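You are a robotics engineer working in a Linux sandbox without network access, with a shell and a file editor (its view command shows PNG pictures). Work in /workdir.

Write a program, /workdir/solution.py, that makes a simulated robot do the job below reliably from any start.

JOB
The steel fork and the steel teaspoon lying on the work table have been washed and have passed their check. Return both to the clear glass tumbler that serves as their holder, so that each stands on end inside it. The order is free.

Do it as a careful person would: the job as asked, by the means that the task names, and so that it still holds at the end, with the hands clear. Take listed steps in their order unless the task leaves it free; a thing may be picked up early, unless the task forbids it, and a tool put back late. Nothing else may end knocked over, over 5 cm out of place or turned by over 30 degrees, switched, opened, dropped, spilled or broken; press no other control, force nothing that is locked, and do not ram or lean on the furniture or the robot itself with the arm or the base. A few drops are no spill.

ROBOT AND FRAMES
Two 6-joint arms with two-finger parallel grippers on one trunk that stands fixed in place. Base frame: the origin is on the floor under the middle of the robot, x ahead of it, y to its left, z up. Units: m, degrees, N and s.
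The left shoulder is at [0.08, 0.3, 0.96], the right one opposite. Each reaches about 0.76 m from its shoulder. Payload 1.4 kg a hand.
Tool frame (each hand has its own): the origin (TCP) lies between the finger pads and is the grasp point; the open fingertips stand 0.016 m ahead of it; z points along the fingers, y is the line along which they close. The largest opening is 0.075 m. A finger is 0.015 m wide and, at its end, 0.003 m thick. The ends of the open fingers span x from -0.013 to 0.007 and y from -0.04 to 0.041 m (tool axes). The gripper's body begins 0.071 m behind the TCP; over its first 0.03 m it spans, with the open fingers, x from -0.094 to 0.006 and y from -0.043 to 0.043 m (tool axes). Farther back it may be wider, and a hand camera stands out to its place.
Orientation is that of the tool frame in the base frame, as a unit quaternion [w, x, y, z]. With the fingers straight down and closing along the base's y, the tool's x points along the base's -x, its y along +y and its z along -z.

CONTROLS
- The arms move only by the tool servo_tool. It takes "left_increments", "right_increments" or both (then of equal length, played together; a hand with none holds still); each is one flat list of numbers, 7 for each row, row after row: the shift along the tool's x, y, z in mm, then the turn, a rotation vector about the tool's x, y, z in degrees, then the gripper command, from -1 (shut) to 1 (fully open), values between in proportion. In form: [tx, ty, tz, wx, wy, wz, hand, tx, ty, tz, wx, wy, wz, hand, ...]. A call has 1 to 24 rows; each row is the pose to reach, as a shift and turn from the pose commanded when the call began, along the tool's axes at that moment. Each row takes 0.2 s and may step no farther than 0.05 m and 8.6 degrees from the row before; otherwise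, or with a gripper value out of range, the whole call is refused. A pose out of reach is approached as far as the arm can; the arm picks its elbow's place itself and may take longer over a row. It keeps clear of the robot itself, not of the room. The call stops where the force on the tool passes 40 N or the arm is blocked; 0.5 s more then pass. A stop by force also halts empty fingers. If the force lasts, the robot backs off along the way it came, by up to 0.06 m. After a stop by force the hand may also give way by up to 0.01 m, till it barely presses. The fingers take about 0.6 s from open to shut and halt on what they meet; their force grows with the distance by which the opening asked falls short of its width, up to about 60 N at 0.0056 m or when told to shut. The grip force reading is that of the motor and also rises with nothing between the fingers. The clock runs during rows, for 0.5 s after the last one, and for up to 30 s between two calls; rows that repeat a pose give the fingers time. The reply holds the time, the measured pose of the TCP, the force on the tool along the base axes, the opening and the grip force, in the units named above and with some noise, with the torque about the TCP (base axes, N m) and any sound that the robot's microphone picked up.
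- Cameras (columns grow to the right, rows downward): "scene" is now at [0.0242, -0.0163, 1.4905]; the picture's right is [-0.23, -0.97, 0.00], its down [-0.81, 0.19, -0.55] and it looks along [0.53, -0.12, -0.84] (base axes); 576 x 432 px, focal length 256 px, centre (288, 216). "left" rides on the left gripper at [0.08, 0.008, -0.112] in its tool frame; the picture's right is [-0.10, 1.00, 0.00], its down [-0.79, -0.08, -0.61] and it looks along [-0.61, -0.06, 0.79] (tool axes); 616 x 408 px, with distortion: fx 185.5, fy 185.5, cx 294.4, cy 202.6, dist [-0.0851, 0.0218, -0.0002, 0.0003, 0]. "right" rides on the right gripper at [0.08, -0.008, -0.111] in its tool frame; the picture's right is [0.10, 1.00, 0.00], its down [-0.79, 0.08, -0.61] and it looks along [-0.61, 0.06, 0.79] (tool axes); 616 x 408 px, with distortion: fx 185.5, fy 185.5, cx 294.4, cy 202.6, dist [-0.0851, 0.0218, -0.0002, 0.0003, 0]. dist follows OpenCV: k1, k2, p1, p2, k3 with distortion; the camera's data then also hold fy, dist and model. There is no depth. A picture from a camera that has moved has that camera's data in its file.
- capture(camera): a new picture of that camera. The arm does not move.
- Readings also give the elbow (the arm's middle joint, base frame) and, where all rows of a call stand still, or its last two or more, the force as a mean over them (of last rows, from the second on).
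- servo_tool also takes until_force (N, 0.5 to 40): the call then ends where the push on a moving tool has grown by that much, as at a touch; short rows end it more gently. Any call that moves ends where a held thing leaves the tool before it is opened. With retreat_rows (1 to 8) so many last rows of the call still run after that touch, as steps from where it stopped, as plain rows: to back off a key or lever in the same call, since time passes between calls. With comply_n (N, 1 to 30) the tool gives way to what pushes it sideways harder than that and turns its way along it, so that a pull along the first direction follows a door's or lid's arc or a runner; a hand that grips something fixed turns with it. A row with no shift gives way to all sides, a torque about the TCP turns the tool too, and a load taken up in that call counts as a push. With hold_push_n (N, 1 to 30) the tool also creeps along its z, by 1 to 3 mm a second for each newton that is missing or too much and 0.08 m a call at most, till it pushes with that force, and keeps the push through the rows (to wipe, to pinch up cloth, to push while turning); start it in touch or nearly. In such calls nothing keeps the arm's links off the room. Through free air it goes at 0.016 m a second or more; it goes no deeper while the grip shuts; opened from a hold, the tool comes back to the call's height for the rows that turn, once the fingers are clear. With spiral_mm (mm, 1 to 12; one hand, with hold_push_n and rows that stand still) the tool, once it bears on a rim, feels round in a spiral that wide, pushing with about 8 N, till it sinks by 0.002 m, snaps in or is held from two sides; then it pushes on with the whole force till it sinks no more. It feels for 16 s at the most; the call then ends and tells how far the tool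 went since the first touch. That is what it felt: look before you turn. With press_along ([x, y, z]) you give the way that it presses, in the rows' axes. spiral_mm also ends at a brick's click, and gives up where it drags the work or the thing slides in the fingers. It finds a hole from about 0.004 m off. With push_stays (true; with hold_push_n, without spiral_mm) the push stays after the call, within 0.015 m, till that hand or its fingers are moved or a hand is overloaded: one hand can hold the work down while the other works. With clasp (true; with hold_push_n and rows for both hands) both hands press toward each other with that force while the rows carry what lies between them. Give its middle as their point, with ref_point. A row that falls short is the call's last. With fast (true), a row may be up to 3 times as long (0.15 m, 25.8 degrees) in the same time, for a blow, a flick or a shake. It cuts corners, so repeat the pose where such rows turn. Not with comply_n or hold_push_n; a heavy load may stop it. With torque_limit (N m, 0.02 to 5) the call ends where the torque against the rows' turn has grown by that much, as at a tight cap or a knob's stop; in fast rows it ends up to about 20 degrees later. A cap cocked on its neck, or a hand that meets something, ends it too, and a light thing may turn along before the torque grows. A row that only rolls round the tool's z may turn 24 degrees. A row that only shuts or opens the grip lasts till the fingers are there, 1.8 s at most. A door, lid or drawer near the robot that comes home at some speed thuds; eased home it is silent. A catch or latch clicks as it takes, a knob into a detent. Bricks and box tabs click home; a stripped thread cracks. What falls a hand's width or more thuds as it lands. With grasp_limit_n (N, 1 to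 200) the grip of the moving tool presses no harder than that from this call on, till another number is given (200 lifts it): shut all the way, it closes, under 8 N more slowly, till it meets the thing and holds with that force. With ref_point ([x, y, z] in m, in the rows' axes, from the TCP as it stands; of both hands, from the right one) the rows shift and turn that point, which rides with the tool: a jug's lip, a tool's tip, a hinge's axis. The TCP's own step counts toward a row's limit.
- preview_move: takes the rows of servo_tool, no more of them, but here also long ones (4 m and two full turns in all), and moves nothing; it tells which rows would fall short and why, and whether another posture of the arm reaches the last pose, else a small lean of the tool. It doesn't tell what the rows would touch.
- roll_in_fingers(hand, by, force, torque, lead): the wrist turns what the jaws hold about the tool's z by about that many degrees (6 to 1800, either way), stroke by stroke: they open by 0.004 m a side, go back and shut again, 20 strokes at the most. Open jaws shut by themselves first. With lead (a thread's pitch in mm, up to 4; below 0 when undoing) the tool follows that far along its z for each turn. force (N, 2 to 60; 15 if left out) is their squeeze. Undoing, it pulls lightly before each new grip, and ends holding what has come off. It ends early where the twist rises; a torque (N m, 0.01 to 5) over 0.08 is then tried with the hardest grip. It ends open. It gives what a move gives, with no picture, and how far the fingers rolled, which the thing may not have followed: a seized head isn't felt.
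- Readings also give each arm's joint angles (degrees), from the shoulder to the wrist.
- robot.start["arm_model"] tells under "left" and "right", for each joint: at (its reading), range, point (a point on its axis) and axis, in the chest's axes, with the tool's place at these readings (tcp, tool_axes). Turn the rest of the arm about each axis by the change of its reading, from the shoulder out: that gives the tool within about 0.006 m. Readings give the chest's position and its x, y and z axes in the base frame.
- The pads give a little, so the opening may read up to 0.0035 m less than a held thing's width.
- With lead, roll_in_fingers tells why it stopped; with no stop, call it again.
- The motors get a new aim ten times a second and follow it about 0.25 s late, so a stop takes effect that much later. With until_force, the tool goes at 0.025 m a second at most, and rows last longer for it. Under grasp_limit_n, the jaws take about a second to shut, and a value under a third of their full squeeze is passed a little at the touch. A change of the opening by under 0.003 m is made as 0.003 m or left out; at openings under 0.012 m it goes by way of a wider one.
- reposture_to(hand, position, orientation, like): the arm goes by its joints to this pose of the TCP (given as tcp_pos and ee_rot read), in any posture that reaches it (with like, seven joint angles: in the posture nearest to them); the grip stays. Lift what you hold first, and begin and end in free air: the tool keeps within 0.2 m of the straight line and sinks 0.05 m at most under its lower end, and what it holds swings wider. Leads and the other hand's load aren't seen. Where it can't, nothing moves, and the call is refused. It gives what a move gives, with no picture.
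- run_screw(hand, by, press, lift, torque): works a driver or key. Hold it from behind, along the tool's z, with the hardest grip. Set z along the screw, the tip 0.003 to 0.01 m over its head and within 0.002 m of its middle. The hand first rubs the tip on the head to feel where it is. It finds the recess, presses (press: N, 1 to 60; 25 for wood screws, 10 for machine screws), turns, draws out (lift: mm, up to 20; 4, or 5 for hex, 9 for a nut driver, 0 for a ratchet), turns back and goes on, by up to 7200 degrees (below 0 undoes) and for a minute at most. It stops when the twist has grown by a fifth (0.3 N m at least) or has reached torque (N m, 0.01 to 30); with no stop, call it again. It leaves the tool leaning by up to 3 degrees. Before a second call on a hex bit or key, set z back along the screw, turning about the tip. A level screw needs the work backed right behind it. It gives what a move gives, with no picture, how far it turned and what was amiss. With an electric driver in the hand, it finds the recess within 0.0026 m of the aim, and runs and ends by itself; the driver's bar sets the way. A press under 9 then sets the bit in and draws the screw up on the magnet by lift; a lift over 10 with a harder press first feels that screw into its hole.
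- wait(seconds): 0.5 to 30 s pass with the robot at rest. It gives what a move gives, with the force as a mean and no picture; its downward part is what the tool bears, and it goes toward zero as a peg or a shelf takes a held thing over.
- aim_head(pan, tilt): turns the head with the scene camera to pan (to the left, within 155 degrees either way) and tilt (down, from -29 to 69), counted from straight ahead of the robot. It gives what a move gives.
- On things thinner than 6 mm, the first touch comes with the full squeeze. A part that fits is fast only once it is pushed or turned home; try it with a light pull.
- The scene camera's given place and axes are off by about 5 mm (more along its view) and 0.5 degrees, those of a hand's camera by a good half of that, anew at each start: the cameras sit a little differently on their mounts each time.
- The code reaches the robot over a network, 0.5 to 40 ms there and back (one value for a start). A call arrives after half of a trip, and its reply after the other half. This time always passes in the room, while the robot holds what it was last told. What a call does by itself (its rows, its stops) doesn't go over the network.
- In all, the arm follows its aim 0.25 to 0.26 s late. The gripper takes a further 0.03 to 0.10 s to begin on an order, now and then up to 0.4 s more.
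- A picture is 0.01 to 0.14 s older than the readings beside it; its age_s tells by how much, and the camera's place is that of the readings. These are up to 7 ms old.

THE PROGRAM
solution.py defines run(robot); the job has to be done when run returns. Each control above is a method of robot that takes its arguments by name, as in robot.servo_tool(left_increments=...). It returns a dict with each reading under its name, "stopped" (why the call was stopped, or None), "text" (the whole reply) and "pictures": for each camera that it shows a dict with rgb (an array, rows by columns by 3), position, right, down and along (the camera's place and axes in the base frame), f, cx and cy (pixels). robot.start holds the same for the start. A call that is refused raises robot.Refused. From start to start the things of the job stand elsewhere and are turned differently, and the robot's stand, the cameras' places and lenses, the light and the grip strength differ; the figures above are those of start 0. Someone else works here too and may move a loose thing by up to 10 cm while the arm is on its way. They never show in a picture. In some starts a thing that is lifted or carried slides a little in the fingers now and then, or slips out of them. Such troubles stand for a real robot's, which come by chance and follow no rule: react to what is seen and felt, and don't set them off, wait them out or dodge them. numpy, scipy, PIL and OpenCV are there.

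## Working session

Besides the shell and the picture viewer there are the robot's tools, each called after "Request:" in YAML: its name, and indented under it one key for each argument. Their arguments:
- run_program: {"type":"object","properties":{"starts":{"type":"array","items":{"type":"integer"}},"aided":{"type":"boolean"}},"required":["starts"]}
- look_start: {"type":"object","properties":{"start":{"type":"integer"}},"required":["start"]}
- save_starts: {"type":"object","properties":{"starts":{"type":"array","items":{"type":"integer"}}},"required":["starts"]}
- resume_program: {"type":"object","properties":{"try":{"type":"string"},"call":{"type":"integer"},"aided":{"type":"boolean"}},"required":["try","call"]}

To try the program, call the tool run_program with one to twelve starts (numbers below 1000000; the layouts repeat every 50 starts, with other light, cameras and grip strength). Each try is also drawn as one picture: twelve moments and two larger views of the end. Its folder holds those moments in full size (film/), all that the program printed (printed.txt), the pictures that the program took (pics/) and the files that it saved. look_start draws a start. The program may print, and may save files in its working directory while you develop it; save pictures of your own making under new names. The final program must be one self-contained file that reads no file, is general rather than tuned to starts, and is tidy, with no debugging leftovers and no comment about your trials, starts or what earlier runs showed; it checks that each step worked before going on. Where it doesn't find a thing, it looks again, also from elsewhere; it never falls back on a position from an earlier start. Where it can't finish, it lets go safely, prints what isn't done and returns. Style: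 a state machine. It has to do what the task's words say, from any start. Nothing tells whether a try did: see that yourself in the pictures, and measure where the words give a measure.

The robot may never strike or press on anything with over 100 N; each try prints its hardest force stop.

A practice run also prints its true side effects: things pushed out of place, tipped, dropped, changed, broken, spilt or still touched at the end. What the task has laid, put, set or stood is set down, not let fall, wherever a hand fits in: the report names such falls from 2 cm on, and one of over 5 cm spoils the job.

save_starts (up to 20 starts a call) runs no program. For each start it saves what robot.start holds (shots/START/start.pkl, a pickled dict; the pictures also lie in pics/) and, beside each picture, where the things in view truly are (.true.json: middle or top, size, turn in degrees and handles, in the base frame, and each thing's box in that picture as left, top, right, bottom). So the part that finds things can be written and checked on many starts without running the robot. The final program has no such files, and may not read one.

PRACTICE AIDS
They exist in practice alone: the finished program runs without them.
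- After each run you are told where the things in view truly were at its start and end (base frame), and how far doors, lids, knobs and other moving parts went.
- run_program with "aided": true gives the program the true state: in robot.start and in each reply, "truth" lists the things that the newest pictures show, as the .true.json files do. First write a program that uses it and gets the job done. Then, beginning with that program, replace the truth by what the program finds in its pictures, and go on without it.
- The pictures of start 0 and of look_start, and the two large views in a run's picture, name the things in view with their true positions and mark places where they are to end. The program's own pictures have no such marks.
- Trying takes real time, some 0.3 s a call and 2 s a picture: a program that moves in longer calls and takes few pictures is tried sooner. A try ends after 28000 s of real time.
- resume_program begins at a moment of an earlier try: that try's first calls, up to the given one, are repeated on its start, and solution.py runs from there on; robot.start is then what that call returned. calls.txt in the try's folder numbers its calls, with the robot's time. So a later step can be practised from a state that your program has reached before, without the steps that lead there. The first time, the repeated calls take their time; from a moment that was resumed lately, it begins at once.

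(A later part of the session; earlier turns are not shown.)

```bash
cd /workdir && ls && wc -l src/*.py && cat src/10_head.py src/20_vision.py
```

```text
dev
pics
runs
shots
solution.py
src
start0
  166 src/10_head.py
  257 src/20_vision.py
  165 src/30_arm.py
  244 src/40_plan.py
  373 src/50_job.py
 1205 total
"""Stand the fork and the teaspoon, heads down, in the glass tumbler.

The head camera surveys the table.  A hand then finds a piece with its own camera, pinches the
handle, turns it upright, takes its bearings on the rim and lowers the piece into the glass.
A piece that lies so that no hand can do this in one go is first laid down in a better place.
Lengths are in metres and angles in radians; a place is the frame of a piece on the table.
"""
import itertools
import math
from dataclasses import dataclass

import cv2
import numpy as np
from scipy.spatial.transform import Rotation

UP = np.array([0.0, 0.0, 1.0])
DEG = math.pi / 180

TABLE_Z = 0.9
TABLE_THICKNESS = 0.03
GLASS_FLOOR_Z = TABLE_Z + 0.012
RIM_Z = TABLE_Z + 0.092
RIM_RADIUS = 0.0385
BORE_RADIUS = 0.035


@dataclass(frozen=True)
class Shape:
    """A piece of cutlery as it lies; each station is a distance from the tip of its head."""
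    name: str
    stations_mm: tuple
    widths_mm: tuple
    heights_mm: tuple
    carry_at: float     # station for carrying it level: near its balance, well off the table
    stand_at: float     # station for standing it up: keeps the fingers above the rim

    @property
    def length(self):
        return self.stations_mm[-1] / 1000

    def width(self, station):
        return np.interp(station * 1000, self.stations_mm, self.widths_mm) / 1000

    def height(self, station):
        return np.interp(station * 1000, self.stations_mm, self.heights_mm) / 1000

    def points(self, station, across=0.0):
        """Points in its own frame: origin on the table under its middle, x to the head."""
        station, across = np.broadcast_arrays(station, across)
        return np.stack([self.length / 2 - station, across, self.height(station)], -1)

    def spine(self, count):
        return self.points(np.linspace(0, self.length, count))

    def outline(self, count=21):
        """Left edge, spine and right edge at evenly spaced stations: (count, 3, 3)."""
        station = np.linspace(0, self.length, count)[:, None]
        return self.points(station, self.width(station) / 2 * [1, 0, -1])


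SPOON = Shape("teaspoon",
              (0, 5, 12, 25, 35, 45, 51, 60, 90, 107, 120, 133, 140),
              (6, 16, 24, 29, 26, 13, 5, 4.5, 6.5, 7.5, 8, 8.5, 6),
              (10, 10, 10, 10, 11, 12, 12.5, 11.5, 6.3, 3.2, 1.6, 2, 3),
              carry_at=0.078, stand_at=0.094)
FORK = Shape("fork",
             (0, 15, 33, 45, 52, 60, 70, 80, 100, 120, 140, 170, 195),
             (22, 22, 23, 24, 25, 22, 13, 6, 6.5, 8, 9, 11, 9),
             (21, 9.5, 1.5, 3.5, 5.5, 8.3, 11.6, 12, 9.7, 7.3, 4.3, 1.7, 2.5),
             carry_at=0.102, stand_at=0.126)
PIECES = (SPOON, FORK)      # the short one first, so that no tall handle is in the hand's way


class Setback(Exception):
    """A step did not work out as planned."""


# ---------------------------------------------------------------- geometry

def unit(v):
    v = np.asarray(v, float)
    return v / np.linalg.norm(v, axis=-1, keepdims=True)


def turn(vector):
    """Rotation matrices from rotation vectors, for any leading shape."""
    vector = np.asarray(vector, float)
    return Rotation.from_rotvec(vector.reshape(-1, 3)).as_matrix().reshape(vector.shape + (3,))


def turn_about(axis, angle):
    return turn(np.asarray(angle, float)[..., None] * np.eye(3)["xyz".index(axis)])


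def rotation_vector(matrix):
    return Rotation.from_matrix(matrix).as_rotvec()


def level(azimuth):
    """The horizontal unit vector of this azimuth."""
    azimuth = np.asarray(azimuth, float)
    return np.stack([np.cos(azimuth), np.sin(azimuth), 0 * azimuth], -1)


def azimuth_of(v):
    return np.arctan2(v[..., 1], v[..., 0])


def flat_distance(a, b):
    return np.hypot(a[..., 0] - b[..., 0], a[..., 1] - b[..., 1])


def grid(*axes):
    """All combinations of the values, as one flat array for each axis."""
    return [a.ravel() for a in np.meshgrid(*axes, indexing="ij")]


def spread(half_range, step):
    count = round(half_range / step)
    return np.arange(-count, count + 1) * step


@dataclass
class Pose:
    """A frame, or an array of frames."""
    p: np.ndarray
    R: np.ndarray

    def __getitem__(self, index):
        return Pose(self.p[index], self.R[index])

    def __matmul__(self, other):
        return Pose(self.p + (self.R @ other.p[..., None])[..., 0], self.R @ other.R)

    def inverse(self):
        back = np.swapaxes(self.R, -1, -2)
        return Pose(-(back @ self.p[..., None])[..., 0], back)

    def place(self, points):
        """Points (n, 3) of this frame in the outer frame: (..., n, 3)."""
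        return self.p[..., None, :] + points @ np.swapaxes(self.R, -1, -2)

    def moved(self, shift):
        return Pose(self.p + shift, self.R)

    def toward(self, other, share):
        """The poses at these shares of the straight way to another."""
        share, twist = np.asarray(share)[..., None], rotation_vector(self.R.T @ other.R)
        return Pose(self.p + share * (other.p - self.p), self.R @ turn(share * twist))


IDENTITY = Pose(np.zeros(3), np.eye(3))


def lying(x, y, heading):
    """The frame of a piece that lies on the table."""
    x, y, heading = np.broadcast_arrays(x, y, heading)
    return Pose(np.stack([x, y, np.full(x.shape, TABLE_Z)], -1), turn_about("z", heading))


def aimed(azimuth, pitch, roll=0.0):
    """Tool axes that point along an azimuth, pitched down, with the hand's camera below."""
    return (turn_about("z", azimuth) @ turn_about("y", math.pi / 2 + np.asarray(pitch))
            @ turn_about("z", roll))


# ---------------------------------------------------------------- vision

class View:
    """A picture with its camera's pose and lens."""

    def __init__(self, picture):
        self.rgb = picture["rgb"].astype(np.float32) + 8
        axes = Rotation.from_matrix(np.c_[picture["right"], picture["down"], picture["along"]])
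        self.pose = Pose(np.array(picture["position"], float), axes.as_matrix())
        self.focal = np.array([picture["f"], picture.get("fy", picture["f"])])
        self.centre = np.array([picture["cx"], picture["cy"]]) - 0.5
        self.radial = picture.get("dist", (0.0, 0.0))[:2]
        self.visible = np.ones(self.rgb.shape[:2], np.uint8)

    def pixels(self, points):
        local = (points - self.pose.p) @ self.pose.R
        flat = local[..., :2] / np.maximum(local[..., 2:], 0.005)
        square = flat[..., :1] ** 2 + flat[..., 1:] ** 2
        bend = 1 + square * (self.radial[0] + square * self.radial[1])
        return np.clip(flat * bend * self.focal + self.centre, -2000, 2000)

    @staticmethod
    def read(image, pixels):
        """The image's values at these pixels; zero outside it."""
        flat = pixels.reshape(-1, 2).astype(np.float32)
        block = np.pad(flat, ((0, 1024 - len(flat) % 1024), (0, 0))).reshape(-1, 1024, 2)
        values = cv2.remap(image, block, None, cv2.INTER_LINEAR).reshape(-1, *image.shape[2:])
        return values[:len(flat)].reshape(pixels.shape[:-1] + image.shape[2:])

    def sample(self, image, points):
        return self.read(image, self.pixels(points))

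    def scale(self, point):
        """Pixels per metre at this point."""
        return self.focal[0] / np.linalg.norm(point - self.pose.p)

    def silhouette(self, points):
        """A mask of the convex body with these corners, and of a little around it."""
        mask = np.zeros_like(self.visible)
        cv2.fillConvexPoly(mask, cv2.convexHull(self.pixels(points).round().astype(np.int32)), 1)
        return cv2.dilate(mask, disc(6))

    def hide_gripper(self, hand):
        parts = [[(x, side * (hand.gap / 2 + y), z) for x, y, z in FINGER_CORNERS]
                 for side in (1, -1)]
        for corners in parts + [PALM_CORNERS]:
            self.visible &= 1 - self.silhouette(hand.pose.place(np.array(corners)))


def disc(diameter):
    size = 2 * round(diameter / 2) + 1
    return cv2.getStructuringElement(cv2.MORPH_ELLIPSE, (size, size))


def blurred(image, sigma):
    return cv2.GaussianBlur(image, (0, 0), sigma)


def climb(score, seeds, steps, climbers=12):
    """Improve the best of the seeds (rows of parameters); returns the winner and its score."""
    values = np.concatenate([score(part) for part in np.array_split(seeds, len(seeds) // 2000 + 1)])
    points = seeds[np.argsort(-values)[:climbers]]
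    moves = np.transpose(grid(*[(0, -1, 1)] * len(steps))) * steps
    for size in (1, 1, 1, 1, 0.5, 0.5, 0.5, 0.25, 0.25):
        trials = points[:, None] + size * moves
        values = score(trials.reshape(-1, len(steps))).reshape(len(points), -1)
        points = trials[np.arange(len(points)), values.argmax(1)]
    return points[values.max(1).argmax()], values.max()


def table_spots(centre, half_x, half_y, step):
    x, y = grid(spread(half_x, step), spread(half_y, step))
    return np.c_[centre[0] + x, centre[1] + y, np.full(len(x), TABLE_Z)]


def ring(count, radius=RIM_RADIUS):
    return radius * level(np.arange(count) * math.tau / count)


class Tabletop:
    """Sorts a picture into bare table, glinting steel and large things that hide the table.

    Within `radius` of `centre`, most of what the picture shows has to be bare table.
    """

    def __init__(self, view, centre, radius):
        self.view = view
        self.scale = scale = view.scale(centre)
        spots = table_spots(centre, radius, radius, 0.01)
        spots = spots[view.sample(view.visible, spots) > 0]
        if len(spots) < 10:
            raise Setback("the table is out of view")
        light = np.log(view.rgb)
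        shade = blurred(light, 0.0006 * scale + 0.1)
        shade -= np.median(view.sample(shade, spots), 0)
        bare = (np.ptp(shade, axis=-1) < 0.12) & (np.abs(shade[..., 1]) < 0.35) & (view.visible > 0)
        for _ in range(2):
            weight = bare.astype(np.float32)
            ground = (blurred(shade * weight[..., None], 0.016 * scale)
                      / (blurred(weight, 0.016 * scale)[..., None] + 1e-4))
            contrast = np.abs(shade - ground).max(-1)
            bare &= contrast < 0.1

        plain = ((contrast < 0.2) | (view.visible == 0)).astype(np.uint8)
        _, labels, stats, _ = cv2.connectedComponentsWithStats(plain, connectivity=4)
        wide = (stats[:, cv2.CC_STAT_AREA] > (0.12 * scale) ** 2)[labels] & (plain > 0)
        covered = cv2.morphologyEx((~wide).astype(np.uint8), cv2.MORPH_OPEN, disc(0.05 * scale))
        brim = view.pixels(centre) - view.pixels(centre - TABLE_THICKNESS * UP)
        covered |= cv2.warpAffine(covered, np.c_[np.eye(2), brim], covered.shape[::-1])
        self.table = view.visible & (1 - cv2.dilate(covered, disc(4)))
        self.unexplained = view.visible.copy()

        if scale > 600:     # from close by, fine detail tells even pale steel from its shadow
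            detail = blurred(np.abs(blurred(light, 0.7) - blurred(light, 1.4)).max(-1), 0.8) + 0.001
            grain = np.median(view.sample(detail, spots))
            self.steel = np.clip(np.log(detail / (1.6 * grain)) / 1.8, 0, 1)
            self.halo = 0.001 + 3.8 / scale
        else:
            detail = cv2.morphologyEx(shade, cv2.MORPH_GRADIENT, disc(2)).max(-1)
            self.steel = np.tanh(np.maximum(detail - 0.04, 0) / 0.2
                                 + np.maximum(contrast - 0.25, 0) / 0.4)
            self.halo = 0.001 + 2.5 / scale

    def fit(self, shape, poses_of, seeds, steps, known, doubt=lambda rows: 0):
        """The best of the poses that `poses_of` makes from rows of parameters, and its score.

        A pose scores, up to 1, by steel within its outline and none just around it.
        """
        station = np.linspace(0.001, shape.length - 0.001, round(shape.length / 0.004))[:, None]
        half = shape.width(station) / 2
        inside = shape.points(station, half * [-0.95, -0.3, 0.3, 0.95]).reshape(-1, 3)
        beside = shape.points(station, (half + self.halo) * [-1, 1]).reshape(-1, 3)
        past = self.halo * np.array([[1], [1.5], [2.5]])
        ends = np.r_[-past, shape.length + past]
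        beyond = shape.points(ends, shape.width(ends) * [-0.3, 0, 0.3]).reshape(-1, 3)
        steel = self.steel * known
        signs = (steel - np.float32(0.3) * known) / 0.7

        def score(rows):
            poses = poses_of(rows)
            return (self.view.sample(signs, poses.place(inside)).mean(-1)
                    - self.view.sample(steel, poses.place(beside)).mean(-1)
                    - 0.3 * self.view.sample(steel, poses.place(beyond)).mean(-1) - doubt(rows))

        spine = shape.points(np.linspace(0.006, shape.length - 0.006, 10))
        along = self.view.sample(cv2.dilate(steel, disc(0.004 * self.scale)),
                                 poses_of(seeds).place(spine)).mean(-1)
        best, value = climb(score, seeds[np.argsort(-along)[:4000]], steps)
        return poses_of(best[None])[0], value

    def find_lying(self, shape, spots):
        """The best fit of a lying piece with its middle near one of the spots."""
        known = self.table & self.unexplained
        marks = self.view.sample(cv2.dilate(self.steel * known, disc(2)), spots)
        index, heading = grid(np.argsort(-marks)[:2000], np.arange(0, 360, 6) * DEG)
        return self.fit(shape, lambda rows: lying(*rows.T), np.c_[spots[index, :2], heading],
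                        [0.002, 0.002, 1.5 * DEG], known)

    def find_near(self, shape, place):
        """The best fit near a place, either way round, at a height that may be a little off."""
        def poses_of(rows):
            along, across, twist, rise = rows.T
            poses = place @ Pose(np.c_[along, across, 0 * along], turn_about("z", twist))
            sight = self.view.pose.p - poses.p
            return poses.moved(sight * (rise / sight[:, 2])[:, None])

        twists = np.r_[spread(15, 3), 180 + spread(15, 3)] * DEG
        seeds = np.transpose(grid(spread(0.048, 0.006), spread(0.045, 0.003), twists, [0.0]))
        return self.fit(shape, poses_of, seeds, [0.002, 0.002, 1.2 * DEG, 0.004], self.table,
                        doubt=lambda rows: (rows[:, 3] / 0.06) ** 2)

    def find_standing(self, shape, glass):
        """The best fit of a piece with its head on the glass's floor and its handle on the rim."""
        tip, rest = shape.points(np.array([0.0, 0.09]))
        chord = turn_about("y", math.atan2(tip[2] - rest[2], 0.09))

        def poses_of(rows):
            x, y, bearing, spin = rows.T
            foot = np.c_[glass[0] + x, glass[1] + y, np.full(len(x), GLASS_FLOOR_Z)]
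            down = unit(foot - glass - (BORE_RADIUS - 0.002) * level(bearing))
            axes = (turn_about("z", azimuth_of(down)) @ turn_about("y", -np.arcsin(down[:, 2]))
                    @ turn_about("x", spin) @ chord)
            return Pose(foot - axes @ tip, axes)

        seeds = np.transpose(grid(spread(0.03, 0.006), spread(0.03, 0.006),
                                  np.arange(0, 360, 10) * DEG, np.arange(0, 360, 45) * DEG))
        rim = self.view.pixels(glass + ring(48)).round().astype(np.int32)
        known = cv2.polylines(self.unexplained.copy(), [rim], True, 0, round(self.halo * self.scale))
        return self.fit(shape, poses_of, seeds[np.hypot(*seeds.T[:2]) < 0.031],
                        [0.002, 0.002, 3 * DEG, 12 * DEG], known,
                        doubt=lambda rows: (np.hypot(*rows.T[:2]) / 0.04) ** 12)

    def room(self, points):
        """How far each point is from the table's edge and from large things on it."""
        step = 0.005
        x, y = np.meshgrid(np.arange(0, 1, step), np.arange(-0.6, 0.6, step))
        table = self.view.sample(self.table, np.stack([x, y, np.full(x.shape, TABLE_Z)], -1))
        distances = step * cv2.distanceTransform(table, cv2.DIST_L2, 5)
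        return View.read(distances, (points[..., :2] + [0, 0.6]) / step)

    def explain(self, shape, pose):
        """Keep a piece that has been recognised from being taken for the other one."""
        outline = pose.place(shape.outline().reshape(-1, 3))
        for first in range(0, len(outline) - 3, 6):
            self.unexplained &= 1 - self.view.silhouette(outline[first:first + 9])

    def leave_out(self, glass):
        """Keep the glass from being taken for something that lies on the table."""
        rim = glass + ring(16)
        self.table &= 1 - self.view.silhouette(np.r_[rim, rim + (TABLE_Z - RIM_Z) * UP])


def rim_scorer(view, width):
    """A function that tells, up to 1, how much of each ring shows as a thin dark line."""
    light = blurred(np.log(view.rgb[..., :2].mean(-1)), 0.6)

    def score(rings):
        pixels = view.pixels(rings)
        tangent = np.roll(pixels, 1, -2) - np.roll(pixels, -1, -2)
        across = width * unit(tangent[..., ::-1] * [1, -1] + 1e-9)
        line, one, other = (view.read(light, pixels + side * across) for side in (0, 1, -1))
        depth = np.minimum(one, other) - line
        return np.tanh(np.maximum(depth, -0.01) / 0.08).mean(-1)

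    return score


def find_rim(view, spots):
    """The middle of the rim that fits best over one of the spots, and its score."""
    score, circle = rim_scorer(view, 2.0), ring(32)
    best, value = climb(lambda rows: score(np.insert(rows, 2, RIM_Z, 1)[:, None] + circle),
                        spots[:, :2], [0.0015, 0.0015])
    return np.r_[best, RIM_Z], value


def sight_rim(view, tool, glass):
    """Fit the rim in a hand's picture, allowing for the give in its wrist.

    Returns the tool's true pose in the frame of its reading, the rim's middle and the score.
    """
    score, circle = rim_scorer(view, 2.5), ring(48)
    away = unit((glass - view.pose.p) * [1, 1, 0])

    def unpack(rows):
        give = turn(rows[:, :3])
        return Pose(WRIST_PIVOT - give @ WRIST_PIVOT, give), glass + rows[:, 3:] * away

    def rate(rows):
        give, middle = unpack(rows)
        seen = (tool @ give.inverse() @ tool.inverse()).place(middle[:, None] + circle)
        return score(seen) - (rows[:, 3] / 0.12) ** 2

    seeds = np.transpose(grid(spread(7.8, 0.6) * DEG, spread(9, 0.3) * DEG, [0.0],
                              spread(0.036, 0.012)))
    best, value = climb(rate, seeds, [0.2 * DEG, 0.15 * DEG, 0.8 * DEG, 0.003])
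    give, middle = unpack(best[None])
    return give[0], middle[0], value
```

```bash
cd /workdir && cat src/30_arm.py src/40_plan.py
```

```text
# ---------------------------------------------------------------- arms

SHOULDER_OFFSET, UPPER_ARM, FOREARM, WRIST_LINK = 0.02, 0.264, 0.2523, 0.074
FOREARM_BEND = math.atan2(0.06, 0.245)
TCP_FROM_WRIST = np.array([0.044, 0.0, 0.166])
WRIST_PIVOT = np.array([-0.044, 0.0, -0.22])     # about here the loaded wrist gives way
JOINT_LOW = np.array([-140, -86, 15, -86.5, -84, -116]) * DEG
JOINT_HIGH = np.array([140, 116, 170, 86.5, 84, 116]) * DEG
FULL_OPENING = 0.075
FINGER_REACH = 0.016
FINGER_HALF_WIDTH = 0.007
CAMERA_IN_TOOL = np.array([0.08, 0.0, -0.112])

# Spheres (x, y, z, radius) in the tool frame that cover the hand, from the fingertips back.
HAND_SPHERES = np.array(
    [(x, side * y, z, radius) for x, y, z, radius in
     [(0.0, 0.015, 0.009, 0.007), (-0.003, 0.022, -0.02, 0.01), (-0.035, 0.02, -0.025, 0.012),
      (-0.005, 0.04, -0.05, 0.013), (-0.08, 0.035, -0.068, 0.014)] for side in (1, -1)]
    + [(-0.044, 0, -0.07, 0.04), (-0.044, 0, -0.12, 0.042), (-0.044, 0, -0.175, 0.05),
       (-0.044, 0, -0.24, 0.05), (0.04, 0, -0.117, 0.01), (0.085, 0, -0.118, 0.018)])
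FINGERTIPS = 2
# Corners of a finger in the tool frame, with y counted outward from its pad.
FINGER_CORNERS = [(x, y, z) for x, thickness, z in
                  [(0.007, 0.003, 0.016), (-0.007, 0.003, 0.016), (0.006, 0.03, -0.05),
                   (-0.06, 0.03, -0.05), (0.006, 0.03, -0.07), (-0.06, 0.03, -0.07)]
                  for y in (0, thickness)]
PALM_CORNERS = list(itertools.product((0.008, -0.09), (-0.06, 0.06), (-0.066, -0.15)))


class Hand:
    """One arm: its kinematics, its readings and its moves.

    Joints are counted alike for both arms: yaw, shoulder, elbow, wrist pitch, swing, roll.
    """

    def __init__(self, robot, name):
        self.robot = robot
        self.name = name
        self.side = 1 if name == "left" else -1
        self.base = np.array([0.06, 0.3 * self.side, 0.96])
        self.parked = np.array([50 * self.side, -25, 110, 50, 0, 0]) * DEG
        self.reading = robot.start
        self.commanded = self.pose
        self.opening = FULL_OPENING

    @property
    def pose(self):
        w, x, y, z = self.reading[self.name + "_ee_rot"]
        return Pose(np.array(self.reading[self.name + "_tcp_pos"], float),
                    Rotation.from_quat([x, y, z, w]).as_matrix())

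    @property
    def gap(self):
        return self.reading[self.name + "_width"]

    @property
    def lag(self):
        """How far the hand is above where it is told to be."""
        return self.pose.p[2] - self.commanded.p[2]

    def forward(self, joints):
        yaw, shoulder, elbow, pitch, swing, roll = np.moveaxis(joints, -1, 0)

        def link(angle):
            return np.sin(angle)[..., None] * level(yaw) + np.cos(angle)[..., None] * UP

        total = shoulder + elbow + pitch
        wrist = (self.base + SHOULDER_OFFSET * level(yaw) + UPPER_ARM * link(shoulder)
                 + FOREARM * link(shoulder + elbow - FOREARM_BEND) + WRIST_LINK * link(total))
        axes = (turn_about("z", yaw) @ turn_about("y", total) @ turn_about("x", -swing)
                @ turn_about("z", roll))
        return Pose(wrist + axes @ TCP_FROM_WRIST, axes)

    def joints_for(self, pose):
        """The elbow-up joints for poses, and how far each pose is inside the arm's limits."""
        wrist = pose.p - pose.R @ TCP_FROM_WRIST - self.base
        yaw = azimuth_of(wrist)
        out, x, z = level(yaw), pose.R[..., 0], pose.R[..., 2]
        swing = np.arcsin(np.clip(np.cross(out, z)[..., 2], -1, 1))
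        total = np.arctan2((z * out).sum(-1), z[..., 2])
        ahead = (wrist * out).sum(-1) - SHOULDER_OFFSET - WRIST_LINK * np.sin(total)
        above = wrist[..., 2] - WRIST_LINK * np.cos(total)
        span = np.hypot(ahead, above)
        fold = np.arccos(np.clip((span ** 2 - UPPER_ARM ** 2 - FOREARM ** 2)
                                 / (2 * UPPER_ARM * FOREARM), -1, 1))
        shoulder = np.arctan2(ahead, above) - np.arctan2(FOREARM * np.sin(fold),
                                                         UPPER_ARM + FOREARM * np.cos(fold))
        elbow = fold + FOREARM_BEND
        pitch = (total - shoulder - elbow + math.pi) % math.tau - math.pi
        unrolled = np.cos(total)[..., None] * out - np.sin(total)[..., None] * UP
        roll = np.arctan2((x * np.cross(z, unrolled)).sum(-1), (x * unrolled).sum(-1))
        joints = np.stack([yaw, shoulder, elbow, pitch, swing, roll], -1)
        to_stops = np.minimum(joints - JOINT_LOW, JOINT_HIGH - joints).min(-1)
        return joints, np.minimum(UPPER_ARM + FOREARM - span, 0.12 * to_stops)

    def spare_reach(self, pose):
        return self.joints_for(pose)[1]

    def play(self, poses, **options):
        """Command the poses, one a row."""
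        grip = 2 * self.opening / FULL_OPENING - 1
        for first in range(0, len(poses), 24):
            rows, batch = [], poses[first:first + 24]
            for pose in batch:
                step = self.commanded.inverse() @ pose
                rows += [*(1000 * step.p), *(rotation_vector(step.R) / DEG), grip]
            self.reading = self.robot.servo_tool(
                **{self.name + "_increments": [float(v) for v in rows]}, **options)
            stopped = self.reading["stopped"]
            fell_short = stopped or any("out of reach" in key for key in self.reading)
            self.commanded = self.pose if fell_short else batch[-1]
            if stopped:
                raise Setback(f"the {self.name} hand was stopped: {stopped}")

    def follow(self, joint_path, pace=0.03):
        """Move along a finely sampled path of joints by `pace` a row, gently at both ends.

        Turns count as lengths too: a nearly stretched arm swings if its elbow is hurried.
        """
        path = self.forward(joint_path)
        twists = rotation_vector(np.swapaxes(path.R[:-1], 1, 2) @ path.R[1:])
        lengths = np.maximum.reduce([np.linalg.norm(np.diff(path.p, axis=0), axis=1),
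                                     0.28 * np.linalg.norm(twists, axis=1),
                                     0.4 * np.abs(np.diff(joint_path[:, 2]))])
        way = np.r_[0, np.cumsum(lengths + 1e-9)]
        speeds = np.ones(math.ceil(way[-1] / pace + 0.6))
        speeds[[0, -1]] = 0.5
        marks = np.cumsum(speeds) / speeds.sum() * way[-1]
        joints = np.stack([np.interp(marks, way, column) for column in joint_path.T], -1)
        self.play([self.forward(row) for row in joints])

    def glide(self, goal, pace=0.012):
        """Move in a straight line."""
        self.follow(self.joints_for(self.commanded.toward(goal, np.linspace(0, 1, 40)))[0], pace)

    def steer(self, goal, pace=0.012):
        """Glide to a pose, aiming off by as much as the soft joints now miss their aim."""
        miss = np.clip(self.commanded.p - self.pose.p, -0.025, 0.025)
        aims = [goal.moved(miss * share) for share in (1, [0.5, 0.5, 1], [0, 0, 1], 0.5)]
        self.glide(next((aim for aim in aims if self.spare_reach(aim) > 0.001), goal), pace)

    def settle(self, goal):
        """Bring the reading close to a pose."""
        for _ in range(3):
            self.steer(goal)
            if np.linalg.norm(goal.p - self.pose.p) < 0.004:
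                break

    def touch_down(self, pose, push):
        """Sink on a pose and past it till the table holds the hand `push` above its aim."""
        self.glide(pose.moved(0.004 * UP), pace=0.008)
        stalled = 0.0
        for _ in range(9):
            before = self.pose.p[2]
            self.glide(self.commanded.moved(-0.004 * UP))
            sunk = before - self.pose.p[2]
            stalled = stalled + 0.004 - sunk if sunk < 0.003 else 0.0
            if stalled > 0.003 and self.lag > push:
                return
        raise Setback(f"the {self.name} hand did not feel the table")

    def set_opening(self, opening, rows=4, sink=0.0, **options):
        self.opening = opening
        self.play([self.commanded.moved(-sink * min(1, row / 2) * UP)
                   for row in range(1, rows + 1)], **options)
# ---------------------------------------------------------------- planning

HOVER = 0.032           # height over a grasp from which the hand looks, and to which it lifts
GRASP_OPENING = 0.03
RIM_GAP = 0.03          # height of the hanging head over the rim while it is aimed
EXTRA_MOVE_COST = 3.0


@dataclass
class Obstacles:
    """What a hand has to keep off: the table, the glass and some spheres (x, y, z, radius)."""
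    glass: np.ndarray
    spheres: list

    def off_things(self, points, radii):
        gap = np.ones(points.shape[:-1])
        if self.glass is not None:
            out = flat_distance(points, self.glass) - RIM_RADIUS - 0.002
            up = points[..., 2] - RIM_Z
            gap = np.where((out > 0) & (up > 0), np.hypot(out, up), np.maximum(out, up))
        for sphere in self.spheres:
            gap = np.minimum(gap, np.linalg.norm(points - sphere[:3], axis=-1) - sphere[3])
        return (gap - radii).min(-1)

    @staticmethod
    def off_table(points, radii):
        return (points[..., 2] - TABLE_Z - radii).min(-1)


def spheres_around(points, radius):
    return np.c_[points, np.broadcast_to(radius, len(points))]


def find_path(hand, goal_joints, obstacles, load=None):
    """The shortest of a family of arched joint paths that keeps clear."""
    body = HAND_SPHERES if load is None else np.r_[HAND_SPHERES, load]
    start = hand.joints_for(hand.commanded)[0]
    arches = np.zeros((140, 6))
    arches[:, 1:4] = np.transpose(grid([0, -4, -8, -14, -22, -32, -45], [0, -12, 12, -25, 25],
                                       [0, -15, 15, -35])) * DEG

    def paths(arch, count):
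        t = np.linspace(0, 1, count)[:, None]
        joints = start + (goal_joints - start) * t * t * (3 - 2 * t)
        return np.clip(joints + arch[..., None, :] * np.sin(math.pi * t),
                       np.minimum(JOINT_LOW, start), np.maximum(JOINT_HIGH, start))

    poses = hand.forward(paths(arches, 40))
    points = poses.place(body[:, :3])
    travelled = np.linalg.norm(np.diff(points, axis=1), axis=-1).mean(-1).cumsum(-1)
    travelled = np.pad(travelled, ((0, 0), (1, 0)))
    cost, blocked = travelled[:, -1].copy(), False
    for gap, margin in ((obstacles.off_table(points, body[:, 3]), 0.035),
                        (obstacles.off_things(points, body[:, 3]), 0.04)):
        wanted = np.minimum(margin, np.minimum(
            gap[:, :1] + 0.2 * travelled, gap[:, -1:] + 0.2 * (travelled[:, -1:] - travelled)))
        lack = (wanted - gap).max(-1)
        cost += 30 * np.maximum(lack, 0)
        blocked = blocked | (lack > 0.022)
    if blocked.all():
        raise Setback(f"there is no clear way for the {hand.name} hand")
    return paths(arches[np.argmin(np.where(blocked, np.inf, cost))], 200)


@dataclass
class Grasp:
    """A pinch across the handle.

    `tool` is the tool's pose in the piece's frame with the fingertips on the table.
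    """
    hand: Hand
    station: float
    tool: Pose
    awkwardness: float

    @classmethod
    def of(cls, hand, shape, station, tilt, bank, camera_side=1):
        """Tilt turns the fingers to the camera's side; bank turns them round the handle."""
        axes = (np.diag([camera_side, -camera_side, -1.0]) @ turn_about("x", bank)
                @ turn_about("y", tilt))
        depth = (shape.height(station) - FINGER_HALF_WIDTH * abs(axes[2, 0])) / -axes[2, 2]
        tcp = shape.points(station) + (depth - FINGER_REACH) * axes[:, 2]
        awkwardness = (bank / (18 * DEG)) ** 2 + (tilt / (35 * DEG)) ** 2 + 0.2 * (camera_side < 0)
        return cls(hand, station, Pose(tcp, axes), awkwardness)

    @property
    def open_dip(self):
        """How much lower than when shut the lower of the open fingertips reaches."""
        return abs(self.tool.R[2, 1]) * (GRASP_OPENING - 0.006) / 2

    def cost(self, places, obstacles, margin):
        """The cost of this grasp for each place of the piece; infinite where it cannot be."""
        poses = places @ self.tool
        spare = np.minimum(self.hand.spare_reach(poses),
                           self.hand.spare_reach(poses.moved(HOVER * UP)))
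        cost = np.full(len(spare), np.inf)
        near = spare > margin
        points = poses[near].place(HAND_SPHERES[:, :3])
        room = obstacles.off_things(points, HAND_SPHERES[:, 3])
        over = obstacles.off_table(points[:, FINGERTIPS:], HAND_SPHERES[FINGERTIPS:, 3])
        cost[near] = np.where(
            (room > 0.004 + margin) & (over > 0.005),
            self.awkwardness + np.exp(-spare[near] / 0.006) + 4 * np.exp(-room / 0.012), np.inf)
        return cost


@dataclass
class Hold:
    """A piece in a hand.

    `piece` is its frame in the tool's; `give` is the tool's true frame in that of its reading.
    """
    hand: Hand
    shape: Shape
    station: float
    piece: Pose
    give: Pose

    def points(self, points):
        """Points of the piece in the frame of the tool's reading."""
        return (self.give @ self.piece).place(points)

    def spheres(self):
        station = np.linspace(0, self.shape.length, 9)
        return spheres_around(self.points(self.shape.points(station)), self.shape.width(station) / 3)


@dataclass
class Insertion:
    """The tool's poses with the head over the glass, just in it, and on its floor."""
    above: Pose
    entered: Pose
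    inside: Pose
    cost: float


def plan_insertion(hold, glass, standing):
    """How to stand a held piece in the glass; None if that is out of reach.

    It is to lean away from the hand, face up, which is the steepest way for it to come to rest.
    `standing` holds the poses of the pieces that are already there.
    """
    hand, shape = hold.hand, hold.shape
    outline = hold.points(shape.outline().reshape(-1, 3))
    tip, head, balance = hold.points(shape.points([0, 0.02, shape.carry_at]))
    azimuth = azimuth_of(glass - hand.base)
    pitch, ahead, aside = grid(np.arange(-24, 52, 2) * DEG, spread(0.021, 0.003), spread(0.012, 0.006))
    spots = glass + ahead[:, None] * level(azimuth) + aside[:, None] * level(azimuth + math.pi / 2)
    axes = aimed(azimuth, pitch)

    inside = Pose(spots - axes @ tip, axes).moved((GLASS_FLOOR_Z + 0.001 - RIM_Z) * UP)
    lowest = inside.place(hold.give.place(HAND_SPHERES[:, :3]))[..., 2] - HAND_SPHERES[:, 3]
    drop = np.maximum.reduce([RIM_Z + 0.006 - lowest[:, :4].min(-1),
                              TABLE_Z + 0.014 - lowest.min(-1), 0 * pitch])
    inside = inside.moved(drop[:, None] * UP)
    points = inside.place(outline)
    to_wall = BORE_RADIUS - flat_distance(points, glass)
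    head_room = np.where(points[..., 2] < RIM_Z - 0.035, to_wall, 1).min(-1)
    rim_room = np.where(points[..., 2] < RIM_Z + 0.004, to_wall, 1).min(-1)
    lean = np.arcsin(axes @ unit(balance - tip) @ level(azimuth))
    spare = hand.spare_reach(inside)
    cost = ((drop / 0.006) ** 2 + 3 * np.exp(-head_room / 0.005) + ((rim_room - 0.007) / 0.016) ** 2
            + ((lean - 19 * DEG) / (9 * DEG)) ** 2 + (aside / 0.02) ** 2 + 2 * np.exp(-spare / 0.004))
    for other in standing:      # go down where the other piece is lowest
        cost += (((spots - glass) @ level(azimuth_of(-other.R[:, 0])) + 0.022) / 0.011) ** 2
    cost[(drop > 0.018) | (head_room < 0.005) | (rim_room < 0.003) | (spare < 0.001)] = np.inf
    best = np.argmin(cost)

    above = Pose(spots - axes @ head, axes)
    above = above.moved((RIM_Z + RIM_GAP - above.place(tip[None])[..., 2]) * UP)
    entered = above.moved(-(RIM_GAP + 0.022) * UP)
    spare = np.minimum(hand.spare_reach(above), hand.spare_reach(entered))
    entry_cost = (((pitch - pitch[best]) / (20 * DEG)) ** 2 + (ahead / 0.012) ** 2
                  + (aside / 0.006) ** 2 + 2 * np.exp(-spare / 0.004))
    entry_cost[(spare < 0.003) | (ahead < -0.013)] = np.inf
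    entry = np.argmin(entry_cost)
    total = cost[best] + entry_cost[entry]
    return Insertion(above[entry], entered[entry], inside[best], total) if total < np.inf else None


def stand_grasps(hand, shape, glass, standing, reserve):
    """Grasps from which this hand can stand the piece in the glass, with that step's cost.

    Grasps that would not do with the glass farther off by `reserve` cost much more.
    """
    away = level(azimuth_of(glass - hand.base))
    for tilt in np.arange(-20, 27, 6.5) * DEG:
        grasps = [Grasp.of(hand, shape, shape.stand_at, tilt, bank * DEG) for bank in (0, -8, 8)]
        hold = Hold(hand, shape, shape.stand_at, grasps[0].tool.inverse(), IDENTITY)
        for penalty, share in enumerate((1, 0.5, 0, -1)):
            insertion = plan_insertion(hold, glass + share * reserve * away, standing)
            if insertion:
                for grasp, extra in zip(grasps, (0, 0.5, 0.5)):
                    yield grasp, insertion.cost + extra + 20 * penalty
                break


def plan_grasp(finals, hands, shape, place, lay_places, obstacles):
    """The next grasp on the cheapest way to the glass, by up to two moves on the table.

    `finals` are the grasps for standing the piece up, with their costs.  Returns the grasp and
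    the place at which to lay the piece (None: stand it in the glass).
    """
    here = place[None]
    direct = [grasp.cost(here, obstacles, 0.001)[0] + rest for grasp, rest in finals]
    best_cost, best = min(direct), (finals[int(np.argmin(direct))][0], None)
    if best_cost < min(rest for _, rest in finals) + EXTRA_MOVE_COST:
        return best

    carries = [Grasp.of(hand, shape, shape.carry_at, tilt * DEG, bank * DEG, side)
               for hand, side, tilt, bank in itertools.product(
                   hands, (1, -1), (-40, -30, -20, -10, 0, 12, 24), spread(40, 10))]
    laying = np.array([grasp.cost(lay_places, obstacles, 0.002) for grasp in carries])
    to_go = np.min([grasp.cost(lay_places, obstacles, 0.007) + rest for grasp, rest in finals], 0)
    onward = (laying + to_go).min(1, keepdims=True, initial=np.inf)
    to_go = np.minimum(to_go, (laying + onward).min(0) + EXTRA_MOVE_COST + 0.5)
    twist = np.abs(azimuth_of(lay_places.R[:, :, 0] @ place.R))
    to_go += 2 * flat_distance(lay_places.p, place.p) + 0.15 * twist
    for grasp, costs in zip(carries, laying + to_go):
        cost = grasp.cost(here, obstacles, 0.001)[0] + costs.min(initial=np.inf) + EXTRA_MOVE_COST
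        if cost < best_cost:
            best_cost, best = cost, (grasp, lay_places[np.argmin(costs)])
    if best_cost == np.inf:
        raise Setback(f"no hand can get at the {shape.name}")
    return best


def plan_vantage(hand, target, distance, elevation, above, aside):
    """A pose from which the hand's camera sees a target from about this distance and elevation.

    The target then lies about `above` the way that the fingers point and `aside` to its left.
    """
    farther, flatter, raised, swing = grid(np.arange(0, 0.45, 0.01), np.arange(0, 0.65, 0.05),
                                           np.arange(0, 8, 3.5) * DEG, spread(40, 10) * DEG)
    azimuth, elevation = azimuth_of(target - hand.base) + swing, elevation * (1 - flatter)
    axes = aimed(azimuth, elevation + above - raised)
    eye = target - (distance + farther)[:, None] * aimed(azimuth + aside, elevation)[..., 2]
    poses = Pose(eye - axes @ CAMERA_IN_TOOL, axes)
    cost = ((farther / 0.05) ** 2 + (flatter / 0.25) ** 2 + (raised / (7 * DEG)) ** 2
            + (swing / (22 * DEG)) ** 2)
    cost[hand.spare_reach(poses) < 0.004] = np.inf
    if cost.min() == np.inf:
        raise Setback(f"the {hand.name} hand cannot get a view of the glass")
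    return poses[np.argmin(cost)]
```

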